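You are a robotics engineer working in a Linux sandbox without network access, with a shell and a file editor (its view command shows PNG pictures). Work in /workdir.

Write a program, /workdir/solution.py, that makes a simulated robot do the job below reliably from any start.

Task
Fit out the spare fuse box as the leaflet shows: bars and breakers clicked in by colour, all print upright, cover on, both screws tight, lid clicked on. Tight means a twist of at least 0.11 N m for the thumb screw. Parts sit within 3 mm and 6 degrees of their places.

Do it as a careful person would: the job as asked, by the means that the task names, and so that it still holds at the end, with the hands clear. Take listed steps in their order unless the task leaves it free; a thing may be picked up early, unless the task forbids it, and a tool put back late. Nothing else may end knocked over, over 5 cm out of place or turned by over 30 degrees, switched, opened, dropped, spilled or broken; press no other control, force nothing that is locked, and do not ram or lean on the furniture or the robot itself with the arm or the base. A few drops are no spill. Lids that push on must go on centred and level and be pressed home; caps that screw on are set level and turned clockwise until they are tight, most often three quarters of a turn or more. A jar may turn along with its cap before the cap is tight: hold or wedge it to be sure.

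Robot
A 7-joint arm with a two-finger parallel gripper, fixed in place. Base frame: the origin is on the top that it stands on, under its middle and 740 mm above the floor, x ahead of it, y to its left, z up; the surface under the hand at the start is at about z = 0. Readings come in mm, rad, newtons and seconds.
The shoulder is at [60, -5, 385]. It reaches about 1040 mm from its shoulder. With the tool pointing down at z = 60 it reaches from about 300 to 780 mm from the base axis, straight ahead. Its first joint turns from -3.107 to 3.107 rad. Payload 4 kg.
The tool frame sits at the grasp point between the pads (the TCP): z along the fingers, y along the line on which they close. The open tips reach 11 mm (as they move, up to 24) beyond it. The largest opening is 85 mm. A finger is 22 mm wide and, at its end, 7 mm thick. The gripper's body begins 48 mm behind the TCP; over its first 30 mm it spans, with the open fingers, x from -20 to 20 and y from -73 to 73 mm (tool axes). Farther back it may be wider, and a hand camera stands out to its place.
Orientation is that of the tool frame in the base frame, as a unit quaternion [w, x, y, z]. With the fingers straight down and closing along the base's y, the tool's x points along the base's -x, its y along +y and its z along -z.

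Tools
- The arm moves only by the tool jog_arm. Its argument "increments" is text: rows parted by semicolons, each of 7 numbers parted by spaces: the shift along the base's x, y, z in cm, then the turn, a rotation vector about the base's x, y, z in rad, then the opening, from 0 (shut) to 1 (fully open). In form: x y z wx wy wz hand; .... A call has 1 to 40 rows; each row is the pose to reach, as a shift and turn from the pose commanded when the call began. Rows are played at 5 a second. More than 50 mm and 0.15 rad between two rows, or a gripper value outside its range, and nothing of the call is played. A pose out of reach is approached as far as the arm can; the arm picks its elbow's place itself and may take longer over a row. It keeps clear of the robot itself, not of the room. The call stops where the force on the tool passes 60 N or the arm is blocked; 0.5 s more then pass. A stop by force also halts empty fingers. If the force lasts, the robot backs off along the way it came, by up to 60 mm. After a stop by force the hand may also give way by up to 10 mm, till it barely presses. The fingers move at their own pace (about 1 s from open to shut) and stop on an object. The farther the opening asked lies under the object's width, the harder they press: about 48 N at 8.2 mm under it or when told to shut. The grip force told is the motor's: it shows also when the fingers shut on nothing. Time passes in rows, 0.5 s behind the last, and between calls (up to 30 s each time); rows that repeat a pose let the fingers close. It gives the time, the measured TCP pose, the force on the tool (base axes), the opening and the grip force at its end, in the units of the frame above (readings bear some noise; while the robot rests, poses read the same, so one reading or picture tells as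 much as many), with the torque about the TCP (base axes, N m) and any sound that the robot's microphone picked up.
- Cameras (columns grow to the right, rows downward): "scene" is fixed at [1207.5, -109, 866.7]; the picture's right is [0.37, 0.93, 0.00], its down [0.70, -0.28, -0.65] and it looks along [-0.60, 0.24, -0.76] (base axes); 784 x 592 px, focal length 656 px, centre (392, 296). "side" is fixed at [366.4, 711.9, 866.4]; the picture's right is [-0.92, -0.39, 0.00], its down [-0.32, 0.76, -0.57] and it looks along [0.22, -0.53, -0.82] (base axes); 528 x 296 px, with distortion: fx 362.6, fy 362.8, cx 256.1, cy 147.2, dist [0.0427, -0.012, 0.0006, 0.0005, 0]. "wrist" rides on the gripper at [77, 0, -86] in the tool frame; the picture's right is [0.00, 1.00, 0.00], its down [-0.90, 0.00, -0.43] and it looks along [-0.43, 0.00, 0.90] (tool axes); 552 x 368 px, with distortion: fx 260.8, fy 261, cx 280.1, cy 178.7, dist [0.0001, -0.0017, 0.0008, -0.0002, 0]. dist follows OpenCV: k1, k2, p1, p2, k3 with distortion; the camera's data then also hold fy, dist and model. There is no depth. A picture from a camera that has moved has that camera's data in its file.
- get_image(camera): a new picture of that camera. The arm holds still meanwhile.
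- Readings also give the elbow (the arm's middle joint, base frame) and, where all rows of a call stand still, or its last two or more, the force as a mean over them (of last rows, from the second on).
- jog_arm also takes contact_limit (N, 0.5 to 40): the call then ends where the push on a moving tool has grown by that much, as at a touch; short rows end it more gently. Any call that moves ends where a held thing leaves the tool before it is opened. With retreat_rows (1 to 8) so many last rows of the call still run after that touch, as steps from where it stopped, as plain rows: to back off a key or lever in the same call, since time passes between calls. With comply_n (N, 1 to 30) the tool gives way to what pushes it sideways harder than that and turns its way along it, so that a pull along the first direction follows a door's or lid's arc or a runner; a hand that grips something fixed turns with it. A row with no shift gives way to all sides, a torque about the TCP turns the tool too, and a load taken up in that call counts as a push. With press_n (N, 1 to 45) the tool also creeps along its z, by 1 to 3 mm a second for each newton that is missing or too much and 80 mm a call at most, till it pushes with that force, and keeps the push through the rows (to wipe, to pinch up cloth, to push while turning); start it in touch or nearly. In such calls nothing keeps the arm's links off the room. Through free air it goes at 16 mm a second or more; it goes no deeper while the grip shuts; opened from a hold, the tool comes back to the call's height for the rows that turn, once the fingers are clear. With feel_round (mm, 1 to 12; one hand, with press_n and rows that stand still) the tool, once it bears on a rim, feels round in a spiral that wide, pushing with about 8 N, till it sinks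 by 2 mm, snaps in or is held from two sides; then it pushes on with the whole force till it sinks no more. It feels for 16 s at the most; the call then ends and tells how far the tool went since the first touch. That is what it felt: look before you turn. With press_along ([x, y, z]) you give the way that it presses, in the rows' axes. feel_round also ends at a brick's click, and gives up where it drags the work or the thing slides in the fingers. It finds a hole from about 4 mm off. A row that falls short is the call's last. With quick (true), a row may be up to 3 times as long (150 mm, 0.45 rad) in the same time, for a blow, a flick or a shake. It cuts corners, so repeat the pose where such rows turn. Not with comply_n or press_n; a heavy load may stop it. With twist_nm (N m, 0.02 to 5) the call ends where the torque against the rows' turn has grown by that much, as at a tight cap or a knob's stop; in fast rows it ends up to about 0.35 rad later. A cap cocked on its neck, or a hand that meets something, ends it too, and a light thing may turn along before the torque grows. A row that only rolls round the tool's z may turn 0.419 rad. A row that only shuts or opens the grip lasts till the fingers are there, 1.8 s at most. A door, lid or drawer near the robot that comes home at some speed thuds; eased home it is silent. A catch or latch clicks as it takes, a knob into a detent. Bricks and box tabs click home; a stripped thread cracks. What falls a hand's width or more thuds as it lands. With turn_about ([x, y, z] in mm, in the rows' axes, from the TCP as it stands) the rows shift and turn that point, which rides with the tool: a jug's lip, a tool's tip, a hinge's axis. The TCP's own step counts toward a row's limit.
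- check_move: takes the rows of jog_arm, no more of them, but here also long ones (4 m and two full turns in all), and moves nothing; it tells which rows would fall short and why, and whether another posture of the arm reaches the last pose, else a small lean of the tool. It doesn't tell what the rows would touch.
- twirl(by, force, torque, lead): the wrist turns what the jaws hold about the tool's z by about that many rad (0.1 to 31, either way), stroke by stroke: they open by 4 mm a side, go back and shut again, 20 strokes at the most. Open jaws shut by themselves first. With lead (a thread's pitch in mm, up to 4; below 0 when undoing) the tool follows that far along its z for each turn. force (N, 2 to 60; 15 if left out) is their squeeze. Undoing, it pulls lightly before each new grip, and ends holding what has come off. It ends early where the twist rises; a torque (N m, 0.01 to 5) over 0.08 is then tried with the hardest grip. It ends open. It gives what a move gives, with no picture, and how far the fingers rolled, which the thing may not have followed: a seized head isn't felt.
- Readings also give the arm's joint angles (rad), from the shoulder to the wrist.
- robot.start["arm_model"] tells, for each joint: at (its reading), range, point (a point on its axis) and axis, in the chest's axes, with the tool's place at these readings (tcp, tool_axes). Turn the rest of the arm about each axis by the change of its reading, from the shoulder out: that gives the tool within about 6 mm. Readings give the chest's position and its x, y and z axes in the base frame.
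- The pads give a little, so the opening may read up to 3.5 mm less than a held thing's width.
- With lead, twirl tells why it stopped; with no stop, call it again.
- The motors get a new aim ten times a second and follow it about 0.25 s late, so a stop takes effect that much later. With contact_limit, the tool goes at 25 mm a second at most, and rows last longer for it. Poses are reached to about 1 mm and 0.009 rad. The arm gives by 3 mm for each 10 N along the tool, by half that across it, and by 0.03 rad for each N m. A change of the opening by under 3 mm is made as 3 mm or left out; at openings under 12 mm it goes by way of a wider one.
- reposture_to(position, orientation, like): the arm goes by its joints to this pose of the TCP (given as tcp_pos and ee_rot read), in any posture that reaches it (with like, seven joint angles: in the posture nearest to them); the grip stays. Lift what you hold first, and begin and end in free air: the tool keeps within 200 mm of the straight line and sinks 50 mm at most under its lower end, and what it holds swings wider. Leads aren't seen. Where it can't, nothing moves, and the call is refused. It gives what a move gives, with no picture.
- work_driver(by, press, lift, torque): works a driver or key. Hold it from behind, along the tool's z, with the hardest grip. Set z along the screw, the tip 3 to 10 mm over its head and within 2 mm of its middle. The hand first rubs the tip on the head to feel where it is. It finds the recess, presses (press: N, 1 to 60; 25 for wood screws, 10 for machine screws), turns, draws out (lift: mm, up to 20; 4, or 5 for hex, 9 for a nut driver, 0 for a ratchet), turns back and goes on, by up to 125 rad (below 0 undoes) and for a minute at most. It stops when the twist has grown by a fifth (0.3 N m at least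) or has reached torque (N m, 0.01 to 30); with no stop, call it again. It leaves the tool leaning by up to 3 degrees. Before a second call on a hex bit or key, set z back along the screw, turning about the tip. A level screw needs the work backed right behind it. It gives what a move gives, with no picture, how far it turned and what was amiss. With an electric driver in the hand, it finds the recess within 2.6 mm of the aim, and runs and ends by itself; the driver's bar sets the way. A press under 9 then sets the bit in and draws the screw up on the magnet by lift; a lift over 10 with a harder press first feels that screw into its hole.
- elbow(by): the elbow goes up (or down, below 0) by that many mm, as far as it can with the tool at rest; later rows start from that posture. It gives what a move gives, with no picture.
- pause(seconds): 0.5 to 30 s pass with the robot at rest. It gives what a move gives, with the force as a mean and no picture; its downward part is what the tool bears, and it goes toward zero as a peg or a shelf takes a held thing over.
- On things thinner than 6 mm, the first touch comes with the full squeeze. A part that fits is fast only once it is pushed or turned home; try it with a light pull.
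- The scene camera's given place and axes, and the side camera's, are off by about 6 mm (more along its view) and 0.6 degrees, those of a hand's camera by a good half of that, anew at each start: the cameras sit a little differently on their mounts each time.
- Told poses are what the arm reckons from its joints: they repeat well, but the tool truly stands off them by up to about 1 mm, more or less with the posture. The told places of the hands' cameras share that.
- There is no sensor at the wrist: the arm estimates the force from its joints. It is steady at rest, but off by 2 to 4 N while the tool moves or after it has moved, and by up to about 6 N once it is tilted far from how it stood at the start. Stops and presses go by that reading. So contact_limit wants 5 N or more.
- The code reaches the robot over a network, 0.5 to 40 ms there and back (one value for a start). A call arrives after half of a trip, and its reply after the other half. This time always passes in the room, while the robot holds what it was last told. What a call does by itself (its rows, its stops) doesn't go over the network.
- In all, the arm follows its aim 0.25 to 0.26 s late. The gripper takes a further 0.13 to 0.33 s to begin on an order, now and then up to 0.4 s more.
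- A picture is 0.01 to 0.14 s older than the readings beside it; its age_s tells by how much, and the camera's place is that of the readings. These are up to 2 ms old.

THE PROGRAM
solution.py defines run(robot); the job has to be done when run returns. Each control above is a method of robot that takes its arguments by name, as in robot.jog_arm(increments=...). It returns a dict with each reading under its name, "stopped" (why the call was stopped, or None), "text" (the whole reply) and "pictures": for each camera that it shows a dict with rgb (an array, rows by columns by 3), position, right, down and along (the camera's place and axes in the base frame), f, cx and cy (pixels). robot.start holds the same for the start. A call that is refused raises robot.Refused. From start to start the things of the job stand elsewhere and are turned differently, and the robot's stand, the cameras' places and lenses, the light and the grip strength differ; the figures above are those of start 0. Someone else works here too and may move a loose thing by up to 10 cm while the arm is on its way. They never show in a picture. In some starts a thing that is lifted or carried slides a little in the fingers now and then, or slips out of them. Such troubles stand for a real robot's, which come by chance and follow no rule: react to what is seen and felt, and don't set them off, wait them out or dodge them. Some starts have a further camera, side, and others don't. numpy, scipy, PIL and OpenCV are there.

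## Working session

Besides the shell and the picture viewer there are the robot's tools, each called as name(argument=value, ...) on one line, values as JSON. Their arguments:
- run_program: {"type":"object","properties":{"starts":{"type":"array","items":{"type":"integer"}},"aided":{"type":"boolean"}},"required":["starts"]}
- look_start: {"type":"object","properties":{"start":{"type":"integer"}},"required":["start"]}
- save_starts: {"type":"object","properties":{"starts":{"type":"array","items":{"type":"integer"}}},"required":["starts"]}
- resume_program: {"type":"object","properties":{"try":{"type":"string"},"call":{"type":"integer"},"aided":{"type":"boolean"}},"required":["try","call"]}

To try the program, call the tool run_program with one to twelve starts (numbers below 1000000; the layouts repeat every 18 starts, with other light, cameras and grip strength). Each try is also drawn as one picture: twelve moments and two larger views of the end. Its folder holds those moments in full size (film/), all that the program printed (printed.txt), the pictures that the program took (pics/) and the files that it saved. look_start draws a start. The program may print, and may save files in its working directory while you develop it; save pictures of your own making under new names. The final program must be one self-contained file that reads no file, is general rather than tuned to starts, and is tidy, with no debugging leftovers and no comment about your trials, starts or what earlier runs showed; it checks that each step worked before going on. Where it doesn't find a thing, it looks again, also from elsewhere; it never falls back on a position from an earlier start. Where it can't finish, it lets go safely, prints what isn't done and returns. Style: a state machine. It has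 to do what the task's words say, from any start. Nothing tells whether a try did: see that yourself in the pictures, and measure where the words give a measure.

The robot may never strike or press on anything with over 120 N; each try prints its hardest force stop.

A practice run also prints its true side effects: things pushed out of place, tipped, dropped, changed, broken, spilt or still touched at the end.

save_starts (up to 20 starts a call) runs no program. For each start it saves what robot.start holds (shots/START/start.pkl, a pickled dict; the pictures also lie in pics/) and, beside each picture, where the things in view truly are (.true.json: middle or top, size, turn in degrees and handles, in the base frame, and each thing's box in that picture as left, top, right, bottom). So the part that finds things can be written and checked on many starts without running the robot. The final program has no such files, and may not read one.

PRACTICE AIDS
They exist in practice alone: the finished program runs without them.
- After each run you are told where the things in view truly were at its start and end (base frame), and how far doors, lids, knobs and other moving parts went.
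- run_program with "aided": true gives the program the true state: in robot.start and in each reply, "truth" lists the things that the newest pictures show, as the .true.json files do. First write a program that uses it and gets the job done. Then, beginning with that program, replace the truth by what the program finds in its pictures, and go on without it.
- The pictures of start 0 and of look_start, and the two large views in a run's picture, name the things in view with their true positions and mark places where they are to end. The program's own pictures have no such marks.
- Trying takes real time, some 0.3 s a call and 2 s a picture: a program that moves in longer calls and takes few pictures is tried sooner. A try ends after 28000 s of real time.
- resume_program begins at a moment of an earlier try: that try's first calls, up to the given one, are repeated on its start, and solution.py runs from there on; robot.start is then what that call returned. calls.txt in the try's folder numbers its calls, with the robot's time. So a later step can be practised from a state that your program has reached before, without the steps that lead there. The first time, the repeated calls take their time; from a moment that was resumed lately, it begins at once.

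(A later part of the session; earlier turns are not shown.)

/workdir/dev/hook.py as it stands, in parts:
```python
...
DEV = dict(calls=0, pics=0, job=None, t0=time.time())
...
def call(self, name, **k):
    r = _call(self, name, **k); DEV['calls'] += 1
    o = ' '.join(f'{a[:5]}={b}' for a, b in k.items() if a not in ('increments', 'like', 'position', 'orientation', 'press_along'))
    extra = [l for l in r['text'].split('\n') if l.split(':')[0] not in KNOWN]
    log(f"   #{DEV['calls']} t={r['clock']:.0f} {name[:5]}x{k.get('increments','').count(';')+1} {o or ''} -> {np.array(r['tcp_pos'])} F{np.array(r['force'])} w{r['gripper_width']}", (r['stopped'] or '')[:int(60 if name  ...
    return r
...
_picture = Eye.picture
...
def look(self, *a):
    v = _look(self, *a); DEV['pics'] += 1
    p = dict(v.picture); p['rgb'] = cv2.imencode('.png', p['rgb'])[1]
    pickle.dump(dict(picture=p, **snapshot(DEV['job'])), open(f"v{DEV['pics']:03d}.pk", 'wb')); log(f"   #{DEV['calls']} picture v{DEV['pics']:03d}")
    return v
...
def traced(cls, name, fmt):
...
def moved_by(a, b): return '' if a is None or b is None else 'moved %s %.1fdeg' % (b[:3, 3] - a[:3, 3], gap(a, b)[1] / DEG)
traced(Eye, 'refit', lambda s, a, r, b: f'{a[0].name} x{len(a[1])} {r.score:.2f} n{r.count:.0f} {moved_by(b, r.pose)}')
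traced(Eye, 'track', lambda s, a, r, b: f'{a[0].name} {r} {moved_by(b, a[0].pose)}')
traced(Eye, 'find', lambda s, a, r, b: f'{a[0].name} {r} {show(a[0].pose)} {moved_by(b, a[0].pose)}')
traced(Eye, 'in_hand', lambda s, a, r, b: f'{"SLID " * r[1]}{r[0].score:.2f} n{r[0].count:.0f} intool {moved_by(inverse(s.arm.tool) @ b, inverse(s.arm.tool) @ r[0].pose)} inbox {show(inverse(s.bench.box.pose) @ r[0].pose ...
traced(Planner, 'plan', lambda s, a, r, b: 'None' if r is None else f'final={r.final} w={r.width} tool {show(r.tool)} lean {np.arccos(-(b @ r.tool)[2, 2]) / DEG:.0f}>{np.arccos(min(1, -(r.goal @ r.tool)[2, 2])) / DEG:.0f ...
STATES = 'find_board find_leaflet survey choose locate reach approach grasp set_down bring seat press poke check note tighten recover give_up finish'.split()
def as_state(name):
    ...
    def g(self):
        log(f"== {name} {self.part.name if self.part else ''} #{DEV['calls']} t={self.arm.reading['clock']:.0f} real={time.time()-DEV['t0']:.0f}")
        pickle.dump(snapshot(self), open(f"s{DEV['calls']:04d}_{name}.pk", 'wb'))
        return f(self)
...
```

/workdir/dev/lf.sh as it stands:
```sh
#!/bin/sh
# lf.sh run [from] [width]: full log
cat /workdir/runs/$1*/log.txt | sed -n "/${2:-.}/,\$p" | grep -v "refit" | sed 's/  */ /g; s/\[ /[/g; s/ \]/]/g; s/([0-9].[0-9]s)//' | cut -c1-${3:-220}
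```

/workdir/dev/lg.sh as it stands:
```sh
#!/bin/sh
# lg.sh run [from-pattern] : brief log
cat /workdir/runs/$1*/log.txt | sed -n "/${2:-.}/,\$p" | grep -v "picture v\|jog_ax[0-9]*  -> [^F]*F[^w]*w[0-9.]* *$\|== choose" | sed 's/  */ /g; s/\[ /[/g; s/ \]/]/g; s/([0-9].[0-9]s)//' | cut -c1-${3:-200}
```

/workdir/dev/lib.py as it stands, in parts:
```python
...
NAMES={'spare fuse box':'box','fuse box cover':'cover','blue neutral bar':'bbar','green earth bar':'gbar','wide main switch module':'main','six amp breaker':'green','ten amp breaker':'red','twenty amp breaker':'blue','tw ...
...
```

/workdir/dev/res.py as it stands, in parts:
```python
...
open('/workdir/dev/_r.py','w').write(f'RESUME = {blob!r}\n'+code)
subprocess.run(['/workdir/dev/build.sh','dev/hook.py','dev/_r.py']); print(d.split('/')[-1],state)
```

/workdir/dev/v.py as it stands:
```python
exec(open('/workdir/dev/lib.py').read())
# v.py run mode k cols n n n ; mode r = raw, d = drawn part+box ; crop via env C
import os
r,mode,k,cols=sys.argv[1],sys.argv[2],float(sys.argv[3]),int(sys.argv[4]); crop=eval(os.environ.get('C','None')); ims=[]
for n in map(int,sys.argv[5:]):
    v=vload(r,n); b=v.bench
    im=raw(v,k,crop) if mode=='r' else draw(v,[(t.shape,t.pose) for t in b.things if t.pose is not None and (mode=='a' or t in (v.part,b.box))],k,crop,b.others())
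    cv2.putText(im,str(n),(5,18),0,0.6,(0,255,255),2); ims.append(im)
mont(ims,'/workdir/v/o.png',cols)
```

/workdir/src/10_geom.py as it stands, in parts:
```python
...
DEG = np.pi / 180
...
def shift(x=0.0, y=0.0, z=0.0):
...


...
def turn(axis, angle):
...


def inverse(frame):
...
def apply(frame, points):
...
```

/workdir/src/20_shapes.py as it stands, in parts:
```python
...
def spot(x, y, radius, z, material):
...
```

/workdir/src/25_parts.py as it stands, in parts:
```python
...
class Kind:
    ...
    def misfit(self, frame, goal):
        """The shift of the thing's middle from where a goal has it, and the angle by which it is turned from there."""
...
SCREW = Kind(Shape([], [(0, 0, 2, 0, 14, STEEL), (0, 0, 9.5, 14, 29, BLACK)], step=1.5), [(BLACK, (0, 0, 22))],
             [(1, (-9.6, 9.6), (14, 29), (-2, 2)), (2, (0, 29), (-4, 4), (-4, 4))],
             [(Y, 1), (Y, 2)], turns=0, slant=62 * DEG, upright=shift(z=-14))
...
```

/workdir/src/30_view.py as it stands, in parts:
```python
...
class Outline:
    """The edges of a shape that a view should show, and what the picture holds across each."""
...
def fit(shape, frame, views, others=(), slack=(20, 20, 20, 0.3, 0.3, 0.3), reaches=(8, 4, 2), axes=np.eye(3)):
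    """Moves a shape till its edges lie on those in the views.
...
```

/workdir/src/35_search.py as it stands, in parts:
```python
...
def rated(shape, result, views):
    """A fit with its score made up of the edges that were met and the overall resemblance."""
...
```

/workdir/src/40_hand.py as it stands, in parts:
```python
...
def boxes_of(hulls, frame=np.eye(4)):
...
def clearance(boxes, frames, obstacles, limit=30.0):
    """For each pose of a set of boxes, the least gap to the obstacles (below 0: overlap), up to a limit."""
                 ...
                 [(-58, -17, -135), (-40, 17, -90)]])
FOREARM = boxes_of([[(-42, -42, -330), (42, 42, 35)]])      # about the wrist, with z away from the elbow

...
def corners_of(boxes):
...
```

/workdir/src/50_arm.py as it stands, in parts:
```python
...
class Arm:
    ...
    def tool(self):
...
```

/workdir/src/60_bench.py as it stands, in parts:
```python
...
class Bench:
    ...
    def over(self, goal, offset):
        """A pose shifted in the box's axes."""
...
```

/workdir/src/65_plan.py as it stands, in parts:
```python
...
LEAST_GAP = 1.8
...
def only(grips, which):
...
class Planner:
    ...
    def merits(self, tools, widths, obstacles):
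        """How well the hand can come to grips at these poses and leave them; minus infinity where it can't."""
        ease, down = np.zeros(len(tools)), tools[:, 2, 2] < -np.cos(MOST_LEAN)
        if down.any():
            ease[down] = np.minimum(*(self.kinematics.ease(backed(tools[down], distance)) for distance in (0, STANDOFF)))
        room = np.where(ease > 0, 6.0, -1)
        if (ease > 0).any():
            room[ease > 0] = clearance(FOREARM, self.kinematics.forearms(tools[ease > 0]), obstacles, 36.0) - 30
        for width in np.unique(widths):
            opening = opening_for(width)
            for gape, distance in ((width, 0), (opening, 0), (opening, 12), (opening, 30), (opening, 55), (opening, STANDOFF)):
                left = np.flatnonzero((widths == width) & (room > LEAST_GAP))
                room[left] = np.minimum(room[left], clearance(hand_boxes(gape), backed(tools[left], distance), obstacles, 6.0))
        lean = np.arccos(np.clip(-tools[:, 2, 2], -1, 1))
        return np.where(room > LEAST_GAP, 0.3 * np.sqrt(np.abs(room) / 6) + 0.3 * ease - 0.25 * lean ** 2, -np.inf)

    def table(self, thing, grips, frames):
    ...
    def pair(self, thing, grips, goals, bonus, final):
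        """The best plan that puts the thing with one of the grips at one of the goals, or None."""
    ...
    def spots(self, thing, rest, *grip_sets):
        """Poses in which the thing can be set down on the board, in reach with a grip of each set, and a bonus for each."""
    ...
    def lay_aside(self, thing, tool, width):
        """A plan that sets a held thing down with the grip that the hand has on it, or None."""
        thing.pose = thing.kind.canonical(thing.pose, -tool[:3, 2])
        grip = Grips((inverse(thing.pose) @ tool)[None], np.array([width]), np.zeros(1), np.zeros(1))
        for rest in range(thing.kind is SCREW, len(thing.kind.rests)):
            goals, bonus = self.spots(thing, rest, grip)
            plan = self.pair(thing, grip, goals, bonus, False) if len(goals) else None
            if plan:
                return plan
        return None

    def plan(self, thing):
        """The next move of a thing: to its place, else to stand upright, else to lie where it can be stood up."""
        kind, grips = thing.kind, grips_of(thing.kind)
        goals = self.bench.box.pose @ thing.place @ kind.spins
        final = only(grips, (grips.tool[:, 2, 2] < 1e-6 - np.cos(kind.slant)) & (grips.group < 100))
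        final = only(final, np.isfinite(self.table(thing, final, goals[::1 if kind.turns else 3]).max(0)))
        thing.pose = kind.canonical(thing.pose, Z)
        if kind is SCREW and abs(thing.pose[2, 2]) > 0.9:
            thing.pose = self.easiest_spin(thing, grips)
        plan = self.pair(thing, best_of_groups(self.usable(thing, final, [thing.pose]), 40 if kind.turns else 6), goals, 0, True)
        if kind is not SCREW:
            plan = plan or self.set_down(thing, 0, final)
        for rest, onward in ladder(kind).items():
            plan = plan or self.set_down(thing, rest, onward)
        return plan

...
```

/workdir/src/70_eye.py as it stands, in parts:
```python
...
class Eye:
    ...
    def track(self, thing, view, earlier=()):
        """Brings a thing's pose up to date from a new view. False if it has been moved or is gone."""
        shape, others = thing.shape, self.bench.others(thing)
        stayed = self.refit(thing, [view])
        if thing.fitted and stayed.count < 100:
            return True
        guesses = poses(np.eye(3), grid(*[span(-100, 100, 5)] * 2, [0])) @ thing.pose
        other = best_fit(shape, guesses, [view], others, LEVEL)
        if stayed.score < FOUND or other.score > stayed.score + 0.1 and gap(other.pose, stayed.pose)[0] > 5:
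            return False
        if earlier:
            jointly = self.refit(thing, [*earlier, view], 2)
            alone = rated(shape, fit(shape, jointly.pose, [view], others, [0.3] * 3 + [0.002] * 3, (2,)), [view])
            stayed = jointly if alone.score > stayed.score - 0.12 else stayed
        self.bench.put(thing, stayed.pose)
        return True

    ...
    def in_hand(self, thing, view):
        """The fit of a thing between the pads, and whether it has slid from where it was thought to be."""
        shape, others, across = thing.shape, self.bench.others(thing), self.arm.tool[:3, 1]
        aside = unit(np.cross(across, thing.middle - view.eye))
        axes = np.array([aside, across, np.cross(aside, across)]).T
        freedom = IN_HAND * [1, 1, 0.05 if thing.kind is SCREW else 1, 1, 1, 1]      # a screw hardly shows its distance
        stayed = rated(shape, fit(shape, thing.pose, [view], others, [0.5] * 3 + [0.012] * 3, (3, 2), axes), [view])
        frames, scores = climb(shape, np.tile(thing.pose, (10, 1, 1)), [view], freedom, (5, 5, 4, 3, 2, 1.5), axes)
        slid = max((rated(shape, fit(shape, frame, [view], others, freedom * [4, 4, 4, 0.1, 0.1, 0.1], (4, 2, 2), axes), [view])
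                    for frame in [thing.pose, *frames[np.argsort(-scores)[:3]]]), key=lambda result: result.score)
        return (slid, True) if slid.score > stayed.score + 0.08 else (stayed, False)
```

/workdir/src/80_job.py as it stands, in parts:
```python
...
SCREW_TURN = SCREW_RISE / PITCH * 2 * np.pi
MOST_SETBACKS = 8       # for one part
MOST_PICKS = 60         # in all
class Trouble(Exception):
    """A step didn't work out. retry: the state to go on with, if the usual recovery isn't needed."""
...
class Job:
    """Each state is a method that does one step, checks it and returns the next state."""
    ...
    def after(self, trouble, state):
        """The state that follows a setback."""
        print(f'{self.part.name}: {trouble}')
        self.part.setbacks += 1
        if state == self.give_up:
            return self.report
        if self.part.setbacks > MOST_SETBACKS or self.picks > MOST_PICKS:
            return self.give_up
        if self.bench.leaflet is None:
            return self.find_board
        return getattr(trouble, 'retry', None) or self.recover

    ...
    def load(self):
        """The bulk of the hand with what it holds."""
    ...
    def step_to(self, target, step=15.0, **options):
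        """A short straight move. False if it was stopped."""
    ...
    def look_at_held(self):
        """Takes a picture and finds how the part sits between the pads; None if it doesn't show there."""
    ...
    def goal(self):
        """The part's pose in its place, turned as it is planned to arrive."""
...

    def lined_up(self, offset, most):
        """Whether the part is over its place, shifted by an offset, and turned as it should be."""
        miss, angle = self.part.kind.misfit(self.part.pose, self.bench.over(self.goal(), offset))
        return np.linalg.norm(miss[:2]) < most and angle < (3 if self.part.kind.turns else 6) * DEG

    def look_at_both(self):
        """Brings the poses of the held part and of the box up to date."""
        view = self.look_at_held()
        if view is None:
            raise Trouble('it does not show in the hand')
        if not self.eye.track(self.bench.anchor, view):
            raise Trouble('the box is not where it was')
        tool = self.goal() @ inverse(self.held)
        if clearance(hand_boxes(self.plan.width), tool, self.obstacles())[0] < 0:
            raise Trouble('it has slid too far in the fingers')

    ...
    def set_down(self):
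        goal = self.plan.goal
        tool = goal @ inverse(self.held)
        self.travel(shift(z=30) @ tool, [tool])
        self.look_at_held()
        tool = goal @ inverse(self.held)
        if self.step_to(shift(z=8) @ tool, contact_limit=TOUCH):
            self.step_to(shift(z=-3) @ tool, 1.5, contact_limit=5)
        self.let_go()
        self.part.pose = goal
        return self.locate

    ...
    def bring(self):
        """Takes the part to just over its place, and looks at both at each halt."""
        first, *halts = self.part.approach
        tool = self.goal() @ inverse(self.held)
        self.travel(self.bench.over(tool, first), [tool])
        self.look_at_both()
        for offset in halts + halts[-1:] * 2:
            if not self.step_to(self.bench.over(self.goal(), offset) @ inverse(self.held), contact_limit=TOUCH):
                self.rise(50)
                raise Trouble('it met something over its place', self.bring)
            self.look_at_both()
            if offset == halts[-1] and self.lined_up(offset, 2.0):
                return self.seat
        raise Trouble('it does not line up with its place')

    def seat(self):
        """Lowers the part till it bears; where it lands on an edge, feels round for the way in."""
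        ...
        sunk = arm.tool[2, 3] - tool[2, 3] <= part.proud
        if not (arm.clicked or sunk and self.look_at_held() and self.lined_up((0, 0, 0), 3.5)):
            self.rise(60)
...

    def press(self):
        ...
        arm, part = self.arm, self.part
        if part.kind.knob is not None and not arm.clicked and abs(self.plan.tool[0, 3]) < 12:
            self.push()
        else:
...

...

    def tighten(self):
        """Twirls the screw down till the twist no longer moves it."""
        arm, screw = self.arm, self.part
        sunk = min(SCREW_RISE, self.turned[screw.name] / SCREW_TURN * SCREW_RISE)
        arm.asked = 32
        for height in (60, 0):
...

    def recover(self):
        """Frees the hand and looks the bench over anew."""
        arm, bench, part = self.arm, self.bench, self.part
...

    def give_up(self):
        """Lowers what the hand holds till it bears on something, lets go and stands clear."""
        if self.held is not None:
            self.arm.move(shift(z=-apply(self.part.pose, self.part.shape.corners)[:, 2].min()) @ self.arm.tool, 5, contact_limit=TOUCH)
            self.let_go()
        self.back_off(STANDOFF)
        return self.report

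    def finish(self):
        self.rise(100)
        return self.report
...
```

View /workdir/v/o.png

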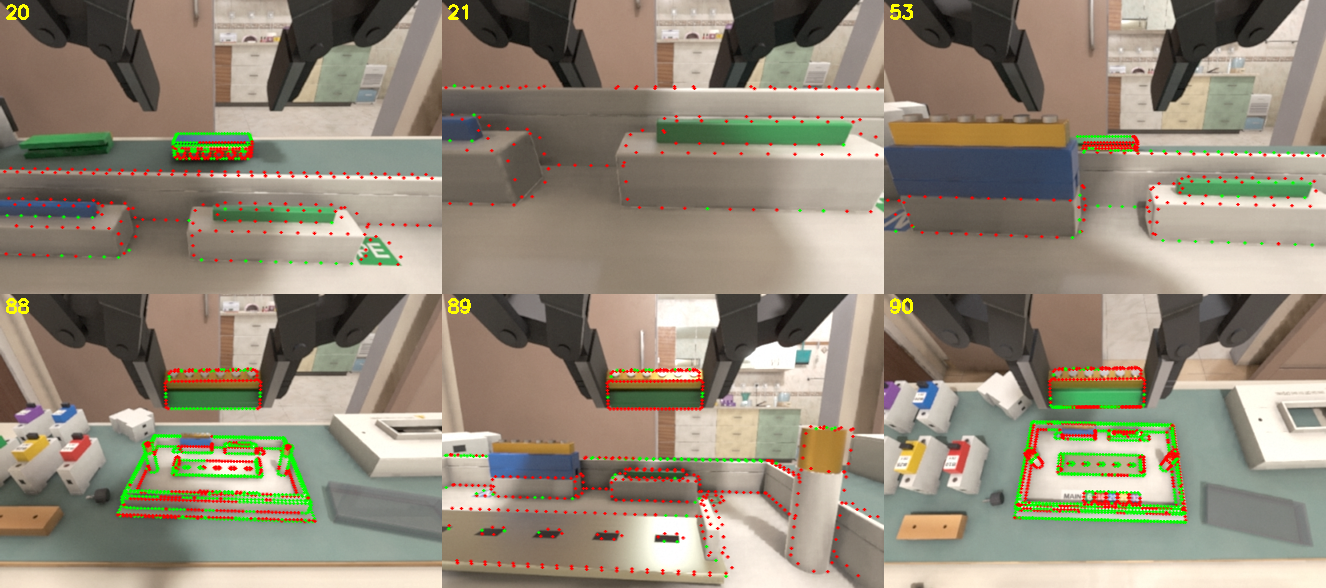

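```bash
cd /workdir; dev/lg.sh 025_start4 "== locate blue" 175 | grep -v "refit\|conta=7.0 ->[^s]*$\|track.*True" | head -48; echo; dev/lg.sh 025_start9 "== locate blue" 175 | grep "TROUBLE\|plan \|SLID\|feel\|== note\|snap" | cut -c1-150
```

```text
== locate blue bar #20 t=29 real=71
 #23 t=55 elbowx1 by=18.05479374484014 -> [722.5 47.9 100.7] F[-1. 0.1 -0.4] w85.3 
 find blue bar True [738.4 24.9 18.8] rpy [129.8 0.7 133.2] moved [-6.38 -6. 4.11] 50.3deg 
== reach blue bar #25 t=57 real=94
 plan final=False w=56.0 tool [0. 17.7 -0.6] rpy [0. -52.5 90.] lean 2>38 goal [624.1 -207.5 16.] rpy [90. -0. -0.1] 
== approach blue bar #26 t=64 real=102
== grasp blue bar #31 t=70 real=110
 in_hand 0.53 n117 intool moved [-0.2 -0.26 0.1] 0.8deg inbox [124.8 148.8 67.6] rpy [128.3 -0. 172.7] 
== set_down blue bar #34 t=74 real=116
 in_hand 0.56 n117 intool moved [-0.64 0.24 -0.37] 0.9deg inbox [183.5 -103.7 36.] rpy [89.9 0.5 39.3] 
 #38 t=83 jog_ax9 conta=5 -> [624.5 -207.7 36.9] F[0.9 1. 3.2] w55.9 stopped in row 7: the force on the tool changed by as much a 
== locate blue bar #40 t=86 real=136
 #41 t=88 elbowx1 by=65.73184397885507 -> [624.5 -179.1 122.5] F[1.5 -0.2 2.6] w66.0 
 find blue bar True [623.8 -208.3 17.9] rpy [90. 0. 0.1] moved [-0.25 -0.77 1.92] 0.3deg 
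== reach blue bar #45 t=92 real=143
 plan final=False w=56.0 tool [0. 15.9 21.8] rpy [180. -60. -90.] lean 30>60 goal [623.9 -254.4 10.] rpy [-0. -0. -22.6] 
== approach blue bar #46 t=94 real=145
== grasp blue bar #51 t=99 real=154
 in_hand 0.51 n208 intool moved [0.12 -0.17 0.39] 0.4deg inbox [185.3 -104. 66.5] rpy [90.5 -0.2 39.1] 
== set_down blue bar #54 t=103 real=160
 #55 t=105 elbowx1 by=16.279738922546983 -> [623.7 -230.2 94.6] F[-0.2 -0.3 -1.7] w55.9 
 in_hand 0.39 n208 intool moved [1.04 0.22 0.94] 0.6deg inbox [213.3 -140.1 29.4] rpy [0.2 0.3 16.5] 
 #59 t=112 jog_ax9 conta=5 -> [631.6 -237.2 32.4] F[1.5 1.9 2.3] w55.9 stopped in row 7: the force on the tool changed by as much a 
== locate blue bar #61 t=114 real=176
 find blue bar True [624.2 -253.1 11.8] rpy [0. -0. 157.] moved [0.26 1.26 1.8] 179.7deg 
== reach blue bar #65 t=119 real=182
 plan final=True w=56.0 tool [0. 2. 22.7] rpy [180. -0. -90.] lean 0>0 goal [551.2 56.9 31.3] rpy [0.1 0.1 140.6] 
== approach blue bar #67 t=127 real=189
== grasp blue bar #72 t=133 real=197
 in_hand SLID 0.59 n194 intool moved [5.12 -0.31 1.2] 56.9deg inbox [211.6 -133.6 59.6] rpy [-57. 0.2 -163.8] 
== bring blue bar #75 t=136 real=203
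 #76 t=138 elbowx1 by=37.08675324630451 -> [623.7 -255.1 94.8] F[0.6 -0.8 0.2] w55.9 
 #78 t=145 reposx1 -> [554.1 -19.8 413.9] F[-1.4 0.5 1.5] w55.9 
!! TROUBLE blue bar no way leads there
== recover blue bar #78 t=145 real=216
 find fuse box True [547.4 -11.2 10.6] rpy [-0. -0. -39.4] moved [0.16 -0.23 0.2] 0.0deg 
 in_hand SLID 0.63 n193 intool moved [0.35 0.15 1.23] 1.4deg inbox [-12.6 -39.6 227.7] rpy [-82.4 -1. 159.1] 
!! TROUBLE blue bar there is no room to set it down
== bring blue bar #84 t=151 real=230
 #86 t=158 reposx1 -> [554.2 -19.4 413.5] F[-0.5 0. -0.3] w55.9 
!! TROUBLE blue bar no way leads there
== recover blue bar #86 t=158 real=239
 find fuse box True [547.1 -11.3 10.5] rpy [-0.1 -0. -39.4] moved [-0.3 -0.12 -0.11] 0.0deg 
 in_hand 0.62 n193 intool moved [-0.31 -0.03 -0.14] 0.1deg inbox [-12.3 -39.4 227.8] rpy [-82.4 -1.2 159.6] 
!! TROUBLE blue bar there is no room to set it down
== bring blue bar #92 t=164 real=253
 #94 t=172 reposx1 -> [554.1 -19.7 414.3] F[-0.3 -0.1 -0.4] w55.9 
!! TROUBLE blue bar no way leads there

 plan final=False w=56.0 tool [0. 18.6 21.1] rpy [180. -60. -90.] lean 30>60 goal [711.1 116.4 10.] rpy [-0. 0. 22.7] 
 in_hand SLID 0.52 n208 intool moved [1.76 -0.79 1.91] 1.9deg inbox [-3.5 -132.3 29.6] rpy [1.9 -0.3 -112.3] 
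 plan final=True w=56.0 tool [0. -2. 22.7] rpy [180. -0. -90.] lean 0>0 goal [605.8 -44. 31.1] rpy [0. -0. 135.1] 
 #68 t=124 jog_ax3 -> [606.1 -42.8 54.5] F[-0.6 0. 24.7] w56.0 ['heard: snap']
== note blue bar #71 t=128 real=211
 plan final=False w=56.0 tool [0. 14.9 24.2] rpy [180. 37.5 90.] lean 52>37 goal [711.1 116.4 10.] rpy [0. 0. 135.2] 
 plan final=True w=56.0 tool [0. -2. 22.7] rpy [180. -0. -90.] lean 0>0 goal [549.4 12.6 30.8] rpy [0. 0. 135.1] 
 in_hand SLID 0.57 n200 intool moved [-0.63 1.11 1.62] 4.7deg inbox [39.5 55.3 22.] rpy [-3.5 1.2 1.8] 
!! TROUBLE green bar it does not go into its place
 #128 t=215 jog_ax3 -> [551.2 15. 54.5] F[-0.1 0.3 15.6] w56.0 ['heard: snap']
== note green bar #131 t=219 real=347
 plan final=False w=45.0 tool [12.9 0. 62.5] rpy [0. -90. 0.] lean 0>0 goal [542.6 283.9 27.8] rpy [61.8 -90. 73.3] 
 plan final=False w=45.0 tool [10.2 0. 71.3] rpy [180. -60. 180.] lean 30>60 goal [587. 239.8 10.] rpy [0. 0. 112.7] 
 in_hand SLID 0.59 n114 intool moved [0.44 -1. 2.79] 0.5deg inbox [171.4 -133. 30.2] rpy [-0.2 -0.4 -22.1] 
 plan final=True w=45.0 tool [-0. 0. 72.7] rpy [180. 0. 180.] lean 0>0 goal [648.4 -8.5 18.4] rpy [0. 0. 135.2] 
 #201 t=324 jog_ax3 -> [647.8 -9. 91.3] F[1.3 1.8 29.3] w44.8 ['heard: snap']
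== note main switch #204 t=328 real=509
 plan final=True w=45.0 tool [4. 0. 72.7] rpy [180. 0. 180.] lean 0>0 goal [629.1 10.3 18.7] rpy [0. -0. 135.1] 
 #231 t=366 jog_ax3 -> [625.8 12.7 91.4] F[-0.6 0.1 22.4] w44.8 ['heard: snap']
== note green breaker #234 t=370 real=585
 plan final=True w=45.0 tool [4. 0. 72.7] rpy [180. 0. 180.] lean 0>0 goal [616.5 22.9 18.9] rpy [0. -0. 135.1] 
 #261 t=407 jog_ax3 -> [612.7 25.9 90.7] F[-0.1 1.3 23.5] w44.8 ['heard: snap']
== note red breaker #264 t=411 real=658
 plan final=True w=45.0 tool [4. 0. 72.7] rpy [180. 0. 0.] lean 0>0 goal [603.9 35.6 18.7] rpy [-0. -0. 135.1] 
 #293 t=455 jog_ax3 -> [600.8 38.1 91.7] F[0.5 0.4 24.3] w44.8 ['heard: snap']
== note blue breaker #296 t=459 real=736
 plan final=True w=45.0 tool [4. 0. 72.7] rpy [180. 0. 0.] lean 0>0 goal [591.4 48.7 18.6] rpy [-0. 0. 135.2] 
 #322 t=496 jog_ax3 -> [588.1 50.5 92.] F[-0.5 -0.4 18.5] w44.8 ['heard: snap']
== note yellow breaker #325 t=500 real=802
 plan final=True w=45.0 tool [4. 0. 72.7] rpy [180. 0. 0.] lean 0>0 goal [578.7 61.3 18.7] rpy [0. 0. 135.2] 
 #353 t=539 jog_ax3 -> [575.7 63.1 91.2] F[0.8 0.8 24.3] w44.8 ['heard: snap']
== note purple breaker #356 t=544 real=865
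 plan final=True w=54.0 tool [20.7 0. 61.9] rpy [180. 52.5 0.] lean 53>52 goal [617.1 22.8 32.1] rpy [0. -0. 135.1] 
== note cover #390 t=612 real=948
 plan final=False w=29.0 tool [-19.5 3.7 14.5] rpy [90. 0. 67.5] lean 17>23 goal [506.1 193.9 19.5] rpy [-151.8 90. -106.7] 
 plan final=True w=19.2 tool [-17.8 0. 42.2] rpy [180. -60. 0.] lean 31>60 goal [691.5 -51.3 62.4] rpy [-0. 0. -89.9] 
== note left screw #437 t=693 real=1057
 plan final=False w=29.0 tool [-18.1 -8.4 14.5] rpy [-90. 0. -82.5] lean 18>8 goal [516.4 189.7 19.5] rpy [163.2 90. -106.7] 
 in_hand SLID 0.53 n71 intool moved [-0.27 -0.93 0.64] 23.1deg inbox [189.9 89. 69.8] rpy [-83.8 67. -178.3] 
 plan final=True w=19.2 tool [-16. 0. 35.3] rpy [180. 60. 180.] lean 31>60 goal [542.7 96.9 62.4] rpy [-0. 0. -44.9] 
 #481 t=780 jog_ax5 press=8 feel_=4 -> [528.7 110.6 97.3] F[0.8 -0.5 2.] w19.6 stopped in row 5: it sank and bears again, or is held from t ['the tool
!! TROUBLE right screw it does not go into its place
 #490 t=794 jog_ax5 press=8 feel_=4 -> [528.4 110.9 97.2] F[1.5 -0.4 2.4] w19.6 stopped in row 5: it sank and bears again, or is held from t ['the too
!! TROUBLE right screw it does not go into its place
!! TROUBLE right screw there is no room to set it down
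 #506 t=822 jog_ax5 press=8 feel_=4 -> [528.4 111.5 97.2] F[1.2 -1.1 0.5] w19.6 stopped in row 5: it sank and bears again, or is held from t ['the too
!! TROUBLE right screw it does not go into its place
!! TROUBLE right screw there is no room to set it down
 #523 t=850 jog_ax5 press=8 feel_=4 -> [528.1 111.4 97.] F[0.6 -1.3 2.9] w19.6 stopped in row 5: it sank and bears again, or is held from t ['the tool
== note right screw #533 t=862 real=1349
 plan final=True w=60.0 tool [50.6 0. 23.9] rpy [180. 22.5 0.] lean 22>23 goal [616.5 24.6 78.9] rpy [-0. 0. 135.2] 
 in_hand SLID 0.46 n108 intool moved [-3.16 -0.73 4.43] 0.3deg inbox [-4.4 1.9 109.3] rpy [0.2 -0.5 0.2] 
 #569 t=1318 jog_ax5 press=8 feel_=4 -> [577.4 56.4 109.] F[3.7 -0.3 6.8] w60.1 ['the tool went since the first touch: [-2.1, -8.5, -1.7]']
!! TROUBLE lid it does not go into its place
 in_hand SLID 0.46 n112 intool moved [-0.94 0.12 -0.86] 1.5deg inbox [-0.9 -0. 89.8] rpy [-0.3 1.4 0.4] 
!! TROUBLE lid it did not click, and stands 7.5 mm proud
 plan final=True w=60.0 tool [-0. 0. 24.3] rpy [180. 0. 180.] lean 0>0 goal [617.1 24.5 78.9] rpy [0. 0.1 135.1] 
 #619 t=1391 jog_ax5 press=8 feel_=4 -> [616. 23.1 105.2] F[0.6 0.1 0.6] w60.3 stopped in row 5: it sank and bears again, or is held from t ['the tool
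 #625 t=1396 jog_ax3 -> [616.3 23.7 103.4] F[2. 1.2 14.2] w60.3 ['heard: snap']
== note lid #628 t=1401 real=2220
```

```bash
cd /workdir; dev/lf.sh 025_start4 "== approach blue bar #67" 150 | head -22; C="[150,150,410,368]" python3 dev/v.py 025_start4 r 2 3 26 28 29 30 31 32
```

```text
== approach blue bar #67 t=127 real=189
 #68 picture v026
 track blue bar True moved [-0.14 -0.25 0.45] 0.1deg 
 #69 t=130 jog_ax5 conta=7.0 -> [622.6 -255. 70.] F[-0.4 0. 3.2] w66.0 
 #70 picture v027
 track blue bar True moved [-0.03 -0.02 0.05] 0.1deg 
 #71 t=133 jog_ax4 conta=7.0 -> [623.8 -255.9 35.2] F[0.7 1.3 3.1] w66.0 
 #72 picture v028
 track blue bar True moved [0.03 -0. -0.09] 0.1deg 
== grasp blue bar #72 t=133 real=197
 #73 t=134 jog_ax1 -> [623.8 -255.9 35.3] F[0.7 1.2 3.3] w55.9 
 #74 t=136 jog_ax8 -> [623.4 -255.5 94.6] F[0.9 -1.8 -1.3] w55.9 
 #75 picture v029
 in_hand SLID 0.59 n194 intool moved [5.12 -0.31 1.2] 56.9deg inbox [211.6 -133.6 59.6] rpy [-57. 0.2 -163.8] 
== bring blue bar #75 t=136 real=203
 #76 t=138 elbowx1 by=37.08675324630451 -> [623.7 -255.1 94.8] F[0.6 -0.8 0.2] w55.9 
 #77 t=142 jog_ax10 -> [554.3 -20.2 414.4] F[-1. -1. 0.3] w55.9 
 #78 t=145 reposx1 -> [554.1 -19.8 413.9] F[-1.4 0.5 1.5] w55.9 
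!! TROUBLE blue bar no way leads there
== recover blue bar #78 t=145 real=216
 #79 t=147 jog_ax8 -> [554.3 -19.8 473.1] F[0.3 -0.5 -1.1] w55.9 
 #80 t=149 jog_ax6 -> [582.1 6.2 261.7] F[-1.1 0.5 1.7] w55.9 
```

View /workdir/v/o.png

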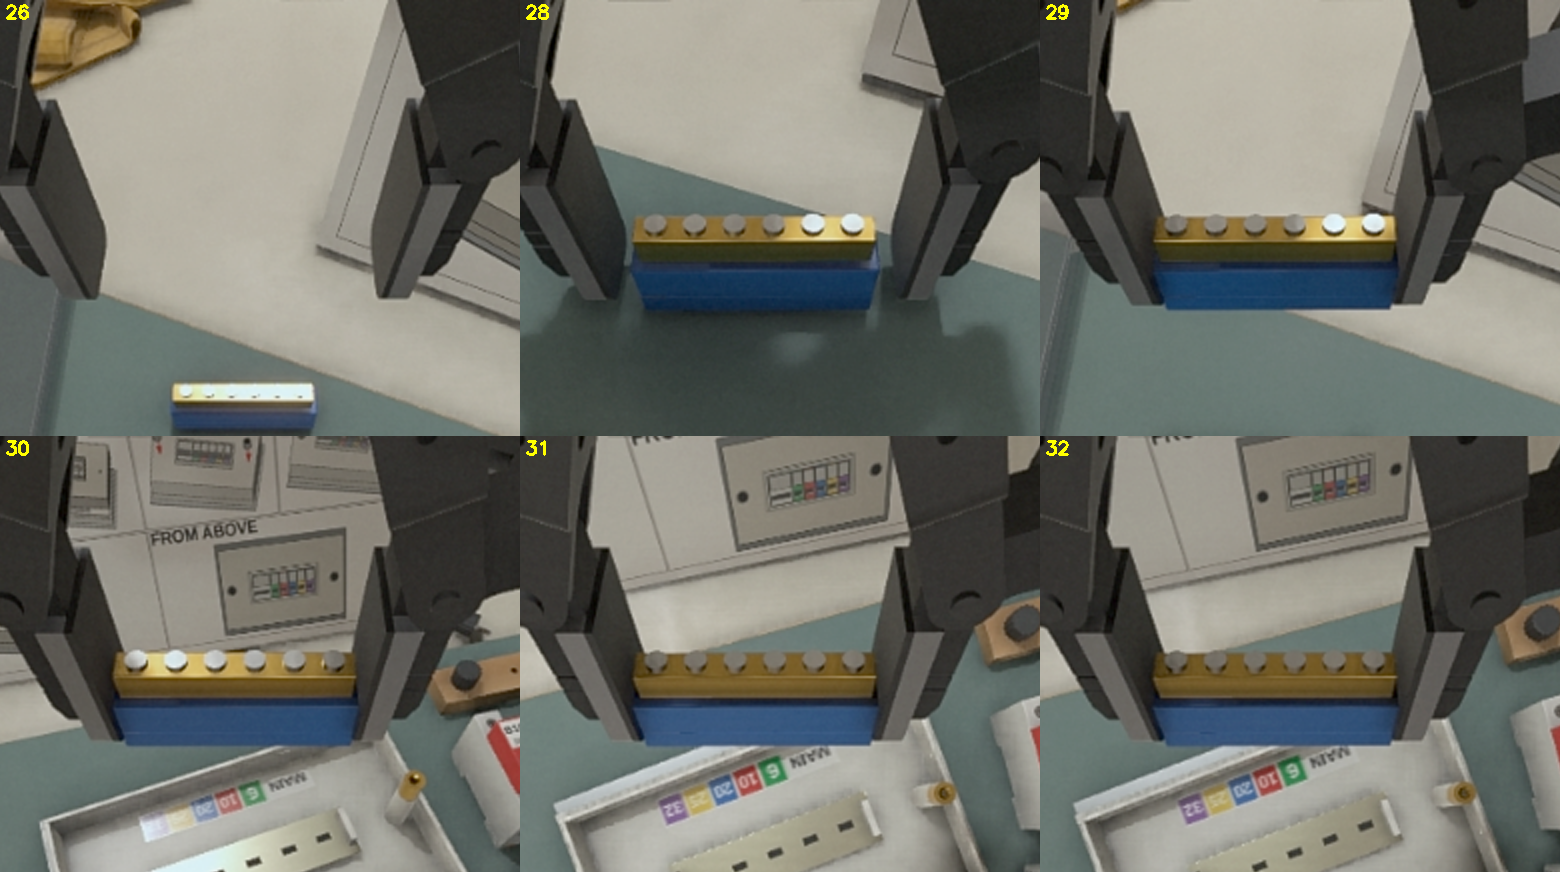

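```bash
cd /workdir; dev/lf.sh 025_start9 "== bring right screw" 150 | grep -v "jog_ax[0-9]* -> [^s]*$" | head -17;  dev/lf.sh 025_start9 "== grasp lid" 170 | grep -v "jog_ax[0-9]* -> [^s]*$" | head -42; python3 -c "
import json;print(json.dumps(json.load(open('shots/3/pics/000_wrist.true.json')))[:700])"
```

```text
== bring right screw #472 t=758 real=1149
 #473 t=760 elbowx1 by=55.55400630053521 -> [515.8 223.3 97.8] F[1.5 0.1 -1.7] w19.6 
 #476 picture v156
 in_hand 0.53 n93 intool moved [-0.28 0.5 -0.01] 0.1deg inbox [105. -2.3 93.] rpy [-0. 0.5 -179.9] 
 track cover True moved [1.32 -0.9 0.82] 0.1deg 
 #477 t=770 jog_ax3 conta=7.0 -> [530.9 107.1 114.1] F[0.4 0.5 2.8] w19.6 
 #478 picture v157
 in_hand 0.56 n93 intool moved [-0.37 0.61 0.04] 0.1deg inbox [105.4 0.9 68.4] rpy [-0.2 0.1 180.] 
 track cover True moved [0.07 0.19 0.19] 0.2deg 
== seat right screw #478 t=770 real=1171
 #480 t=773 jog_ax11 conta=7.0 -> [532. 107.2 107.3] F[1.5 0. 2.5] w19.6 stopped in row 6: the force on the tool changed by as much a 
 #481 t=780 jog_ax5 press=8 feel_=4 -> [528.7 110.6 97.3] F[0.8 -0.5 2.] w19.6 stopped in row 5: it sank and bears again, or is held from t ['the tool
 #482 picture v158
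 in_hand 0.51 n75 intool moved [-0.08 0.33 0.07] 0.3deg inbox [108.9 0.4 51.5] rpy [-0.4 -1.1 179.6] 
!! TROUBLE right screw it does not go into its place
== bring right screw #483 t=782 real=1198
 #485 picture v159
== grasp lid #559 t=1295 real=2020
 #562 picture v183
 in_hand 0.34 n106 intool moved [-0.18 0.78 -0.19] 0.4deg inbox [-362.1 67.1 59.2] rpy [-0.2 -0.3 -29.9] 
== bring lid #562 t=1299 real=2027
 #564 picture v184
 in_hand SLID 0.46 n108 intool moved [-3.16 -0.73 4.43] 0.3deg inbox [-4.4 1.9 109.3] rpy [0.2 -0.5 0.2] 
 track cover True moved [0.37 -0.13 -0.16] 0.1deg 
 #565 t=1304 jog_ax3 conta=7.0 -> [578.1 63.5 127.1] F[0.4 0.8 1.] w60.1 
 #566 picture v185
 in_hand 0.43 n108 intool moved [-0.18 -0.33 -0.06] 0.4deg inbox [-0.6 0.7 89.4] rpy [0.3 0.7 0.3] 
 track cover True moved [0.15 -0.19 0.18] 0.1deg 
== seat lid #566 t=1304 real=2036
 #568 t=1308 jog_ax13 conta=7.0 -> [578.6 64.7 111.9] F[2.3 0.6 0.8] w60.1 stopped in row 11: the force on the tool changed by as much 
 #569 t=1318 jog_ax5 press=8 feel_=4 -> [577.4 56.4 109.] F[3.7 -0.3 6.8] w60.1 ['the tool went since the first touch: [-2.1, -8.5, -1.7]']
 #570 picture v186
 in_hand 0.41 n104 intool moved [-0.12 -0.27 -0.51] 0.7deg inbox [-4.2 8.2 70.6] rpy [0.1 -0.1 -2.3] 
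!! TROUBLE lid it does not go into its place
== bring lid #571 t=1320 real=2071
 #573 picture v187
 in_hand 0.40 n106 intool moved [0.46 -0.14 0.14] 0.6deg inbox [0.7 0.1 112.1] rpy [0.2 -0.7 -0.6] 
 track cover True moved [-0.03 0.14 -0.12] 0.1deg 
 #574 t=1323 jog_ax3 conta=7.0 -> [578.2 63.3 126.9] F[1.4 -0.2 0.4] w60.1 
 #575 picture v188
 in_hand SLID 0.46 n112 intool moved [-0.94 0.12 -0.86] 1.5deg inbox [-0.9 -0. 89.8] rpy [-0.3 1.4 0.4] 
 track cover True moved [0.16 0.03 0.07] 0.1deg 
== seat lid #575 t=1323 real=2077
 #577 t=1327 jog_ax13 conta=7.0 -> [579.9 64.3 110.6] F[2.8 0.6 0.9] w60.1 stopped in row 11: the force on the tool changed by as much 
 #578 picture v189
 in_hand 0.45 n112 intool moved [-0.16 -0.14 -0.19] 0.2deg inbox [-1. -0.6 72.9] rpy [0.2 0.7 -0.4] 
== press lid #578 t=1327 real=2085
== poke lid #581 t=1331 real=2090
 #583 t=1336 jog_ax3 conta=7.0 -> [617. 24.8 131.] F[1.2 1.6 0.6] w0.0 
 #584 t=1338 jog_ax7 conta=7.0 -> [617.2 24.6 130.4] F[1.3 1.6 1.2] w0.0 stopped in row 4: the force on the tool changed by as much a 
!! TROUBLE lid it did not click, and stands 7.5 mm proud
== locate lid #599 t=1356 real=2143
 #601 picture v190
 #603 picture v191
 find lid True [616.7 30. 83.3] rpy [0. 0. 133.4] moved [-1.51 5.74 0.06] 1.6deg 
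== reach lid #603 t=1359 real=2147
 plan final=True w=60.0 tool [-0. 0. 24.3] rpy [180. 0. 180.] lean 0>0 goal [617.1 24.5 78.9] rpy [0. 0.1 135.1] 
== approach lid #604 t=1364 real=2154
 #605 picture v192
{"time_s": 0.0, "things": [{"name": "spare fuse box", "centre": [601.0, -75.0, 39.0], "size": [260.0, 170.0, 59.0], "yaw": -47.0, "tilt": 0, "foot_top_z": [10.0, 69.0], "box": [87, 143, 269, 295]}, {"name": "fuse box cover", "centre": [911.0, -287.0, 36.0], "size": [248.0, 148.0, 52.0], "yaw": 137.0, "tilt": 0, "foot_top_z": [10.0, 62.0], "box": [69, 304, 158, 357]}, {"name": "blue neutral bar", "centre": [806.0, -78.0, 16.0], "size": [56.0, 12.0, 23.0], "yaw": 72.0, "tilt": 90, "foot_top_z": [10.0, 22.0], "box": [178, 310, 207, 327]}, {"name": "green earth bar", "centre": [643.0, 91.0, 16.0], "size": [56.0, 12.0, 23.0], "yaw": 143.0, "tilt": 90, "foot_top_z": [10.0, 22.0], "box": [261, 238,
```

```bash
cd /workdir; python3 - <<'EOF'
def sub(p,*pairs):
    s=open(p).read()
    for a,b in pairs:
        assert s.count(a)==1,(p,a,s.count(a)); s=s.replace(a,b)
    open(p,'w').write(s)
sub('src/40_hand.py',("FOREARM = boxes_of(","SIGHT = boxes_of([[(-3, -12, -120), (3, 12, -18)]], shift(z=10) @ turn(Y, -39 * DEG))       # from the camera to the pads\nFOREARM = boxes_of("))
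sub('src/65_plan.py',
("""        return np.where(room > LEAST_GAP, 0.3 * np.sqrt(np.abs(room) / 6) + 0.3 * ease - 0.25 * lean ** 2, -np.inf)
""","""        merits = np.where(room > LEAST_GAP, 0.3 * np.sqrt(np.abs(room) / 6) + 0.3 * ease - 0.25 * lean ** 2, -np.inf)
        merits[room > LEAST_GAP] -= 0.3 * (clearance(SIGHT, tools[room > LEAST_GAP], obstacles, 1.0) < 0)
        return merits
"""),
("""        for rest in range(thing.kind is SCREW, len(thing.kind.rests)):
            goals, bonus = self.spots(thing, rest, grip)
            plan = self.pair(thing, grip, goals, bonus, False) if len(goals) else None
""","""        for lift, rest in itertools.product((0, 4, 10, 18), range(thing.kind is SCREW, len(thing.kind.rests))):
            goals, bonus = self.spots(thing, rest, grip)
            plan = self.pair(thing, grip, shift(z=lift) @ goals, bonus, False) if len(goals) else None
"""),
("""        final = only(grips, (grips.tool[:, 2, 2] < 1e-6 - np.cos(kind.slant)) & (grips.group < 100))
""","""        central = np.abs(grips.tool[:, 0, 3]) < (np.inf if kind.knob is None else 15)
        final = only(grips, (grips.tool[:, 2, 2] < 1e-6 - np.cos(kind.slant)) & (grips.group < 100) & central)
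"""))
sub('src/70_eye.py',
("""        if thing.fitted and stayed.count < 100:
            return True
""","""        if stayed.count < 0.5 * Outline(shape, thing.pose, view, (), 1).worth.sum() or thing.fitted and stayed.count < 100:
            return True
"""),
("""        slid = max((rated(shape, fit(shape, frame, [view], others, freedom * [4, 4, 4, 0.1, 0.1, 0.1], (4, 2, 2), axes), [view])
                    for frame in [thing.pose, *frames[np.argsort(-scores)[:3]]]), key=lambda result: result.score)
        return (slid, True) if slid.score > stayed.score + 0.08 else (stayed, False)
""","""        slides = [rated(shape, fit(shape, frame, [view], others, freedom * [4, 4, 4, 0.1, 0.1, 0.1], (4, 2, 2), axes), [view])
                  for frame in [thing.pose, *frames[np.argsort(-scores)[:3]]]]

        def credit(result):
            miss, angle = thing.kind.misfit(result.pose, thing.pose)
            return result.score - 0.01 * abs(miss @ axes[:, 2]) - 0.3 * angle
        slid = max(slides, key=credit)
        return (slid, True) if credit(slid) > stayed.score + 0.07 else (stayed, False)
"""))
sub('src/80_job.py',
("MOST_SETBACKS = 8 ","MOST_SETBACKS = 10"),
("""        if state == self.give_up:
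            return self.report
""","""        if state in (self.give_up, self.release):
            return self.release if state == self.give_up else self.report
"""),
("self.step_to(shift(z=-3) @ tool, 1.5, contact_limit=5)","self.step_to(shift(z=-20) @ tool, 1.5, contact_limit=5)"),
("""    def lined_up(self, offset, most):
        \"\"\"Whether the part is over its place, shifted by an offset, and turned as it should be.\"\"\"
        miss, angle = self.part.kind.misfit(self.part.pose, self.bench.over(self.goal(), offset))
        return np.linalg.norm(miss[:2]) < most and angle < (3 if self.part.kind.turns else 6) * DEG
""","""    def lined_up(self, offset, most_shift, most_angle):
        \"\"\"Whether the part is over its place, shifted by an offset, and turned as it should be.\"\"\"
        miss, angle = self.part.kind.misfit(self.part.pose, self.bench.over(self.goal(), offset))
        return np.linalg.norm(miss[:2]) < most_shift and angle < most_angle
"""),
("self.lined_up(offset, 2.0)","self.lined_up(offset, 2.0, 4 * DEG)"),
("self.lined_up((0, 0, 0), 3.5)","self.lined_up((0, 0, 0), 8 if part.kind is SCREW else 4, 12 * DEG)"),
("""        \"\"\"Clicks the part in with the grip that the hand has on it, if that is near its middle, and lets go.\"\"\"""","""        \"\"\"Clicks the part in with the grip that the hand has on it, and lets go.\"\"\""""),
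(" and not arm.clicked and abs(self.plan.tool[0, 3]) < 12:"," and not arm.clicked:"),
("""            self.look_at_held()
            plan = self.planner.lay_aside(part, arm.tool, self.plan.width)
            if plan is None:
                raise Trouble('there is no room to set it down', self.bring if self.plan.final else self.set_down)
            self.plan = plan
            self.held = self.gripped = inverse(plan.tool)
            return self.set_down
""","""            self.look_at_held()
            self.plan_aside()
            return self.set_down
"""),
("""    def recover(self):
""","""    def plan_aside(self):
        plan = self.planner.lay_aside(self.part, self.arm.tool, self.plan.width)
        if plan is None:
            raise Trouble('there is no room to set it down', self.bring if self.plan.final else self.set_down)
        self.plan = plan
        self.held = self.gripped = inverse(plan.tool)

    def recover(self):
"""),
("""    def give_up(self):
        \"\"\"Lowers what the hand holds till it bears on something, lets go and stands clear.\"\"\"
""","""    def give_up(self):
        \"\"\"Sets what the hand holds down on a free spot.\"\"\"
        if self.held is not None:
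            self.plan_aside()
            self.set_down()
        return self.release

    def release(self):
        \"\"\"Lowers what the hand still holds till it bears on something, lets go and stands clear.\"\"\"
"""))
sub('dev/hook.py',
("""    DEV['calls'] += 1
    return _picture(self, camera)
""","""    DEV['calls'] += 1
    r = self.arm.robot.get_image(camera=camera); DEV['truth'] = r.get('truth')
    return r['pictures'][camera]
"""),
("pickle.dump(dict(picture=p, ","pickle.dump(dict(picture=p, truth=DEV.get('truth'), "),
("recover give_up finish","recover give_up release finish"),
("""traced(Eye, 'in_hand', lambda s, a, r, b: f'{"SLID " * r[1]}""","""NAMES = {'fuse box': 'spare', 'cover': 'fuse box cover', 'blue bar': 'blue neu', 'green bar': 'green ear', 'main switch': 'wide', 'green breaker': 'six', 'red breaker': 'ten', 'blue breaker': 'twenty amp', 'yellow breaker': 'twenty-five', 'purple breaker': 'thirty', 'left screw': 'thumb', 'right screw': 'thumb', 'lid': 'smoked'}
def true_err(thing, frame, tool):
    t = DEV.get('truth'); t = t.get('things') if isinstance(t, dict) else t
    m = apply(frame, thing.shape.middle)
    c = [x for x in t or [] if x['name'].startswith(NAMES[thing.name]) and 'centre' in x]
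    if not c: return ''
    c = min(c, key=lambda x: np.linalg.norm(x['centre'] - m))
    return f"TRUE {np.round(apply(inverse(tool), c['centre']), 1)} err {np.round((m - c['centre']) @ tool[:3, :3], 1)} tilt {c.get('tilt')}/{np.arccos(min(1, frame[2, 2])) / DEG:.0f} "
import warnings, resource; warnings.simplefilter('ignore')
traced(Eye, 'in_hand', lambda s, a, r, b: f'{true_err(a[0], r[0].pose, s.arm.tool)}{"SLID " * r[1]}"""),
("""real={time.time()-DEV['t0']:.0f}")""","""real={time.time()-DEV['t0']:.0f}" + (f" cpu={time.process_time():.0f} mem={resource.getrusage(0).ru_maxrss >> 10}" if name in ('note', 'finish') else ''))"""),
("""lambda s, a, r, b: f'{a[0].name} {r} {moved_by(b, a[0].pose)}')""","""lambda s, a, r, b: f'{a[0].name} {r} {moved_by(b, a[0].pose)} {true_err(a[0], a[0].pose, s.arm.tool)}')"""),
)
open('dev/quick.py','w').write('''
def tighten(self):
    self.tight.add(self.part.name); return self.choose
Job.tighten = tighten
''')
EOF
dev/build.sh dev/hook.py dev/quick.py; python3 - <<'EOF'
exec(open('/workdir/dev/lib.py').read())
print(corners_of(SIGHT)[0])
for n in (0,1,3,4,5,6,7,8,9,10,11,12,13,14,15,16,17):
    t=json.load(open(f'shots/{n}/pics/000_scene.true.json'))['things']
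    print(n,' '.join(f"{NAMES[x['name']]}:{x['tilt']}" for x in t if x['name'] in NAMES and x.get('tilt')), ' '.join(f"{NAMES[x['name']]}r{np.hypot(*x['centre'][:2]):.0f}" for x in t if x['name'] in ('smoked lid','fuse box cover')))
EOF
free -m
```

```text
[[ 73.19 -12.   -85.15]
 [  9.   -12.    -5.88]
 [ 73.19  12.   -85.15]
 [  9.    12.    -5.88]
 [ 77.85 -12.   -81.37]
 [ 13.66 -12.    -2.1 ]
 [ 77.85  12.   -81.37]
 [ 13.66  12.    -2.1 ]]
0 bbar:90 gbar:90 main:90 screw:90 coverr814 lidr733
1 bbar:90 gbar:90 main:81 screw:90 screw:90 coverr866 lidr785
3 bbar:90 gbar:90 main:90 screw:90 screw:90 coverr955 lidr761
4 bbar:129 gbar:90 main:90 screw:90 coverr875 lidr781
5 bbar:90 gbar:90 screw:90 coverr892 lidr798
6 bbar:90 gbar:90 main:87 screw:90 coverr889 lidr784
7 bbar:90 gbar:92 main:85 screw:90 coverr822 lidr743
8 bbar:90 gbar:90 main:90 screw:90 screw:90 coverr822 lidr729
9 bbar:90 gbar:90 main:90 screw:90 screw:90 coverr962 lidr869
10 bbar:90 gbar:124 main:90 screw:90 screw:90 coverr863 lidr741
11 bbar:90 gbar:90 main:90 screw:90 screw:90 coverr822 lidr729
12 bbar:90 gbar:90 main:90 coverr822 lidr675
13 bbar:90 gbar:90 main:90 screw:90 coverr853 lidr754
14 bbar:56 gbar:90 main:90 screw:90 coverr822 lidr677
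15 bbar:90 gbar:90 main:90 screw:90 screw:90 coverr814 lidr765
16 gbar:90 main:80 screw:90 screw:90 coverr822 lidr805
17 bbar:90 gbar:105 screw:90 screw:97 coverr879 lidr798
               total        used        free      shared  buff/cache   available
Mem:            3984         375        3479          13         352        3609
Swap:              0           0           0
```

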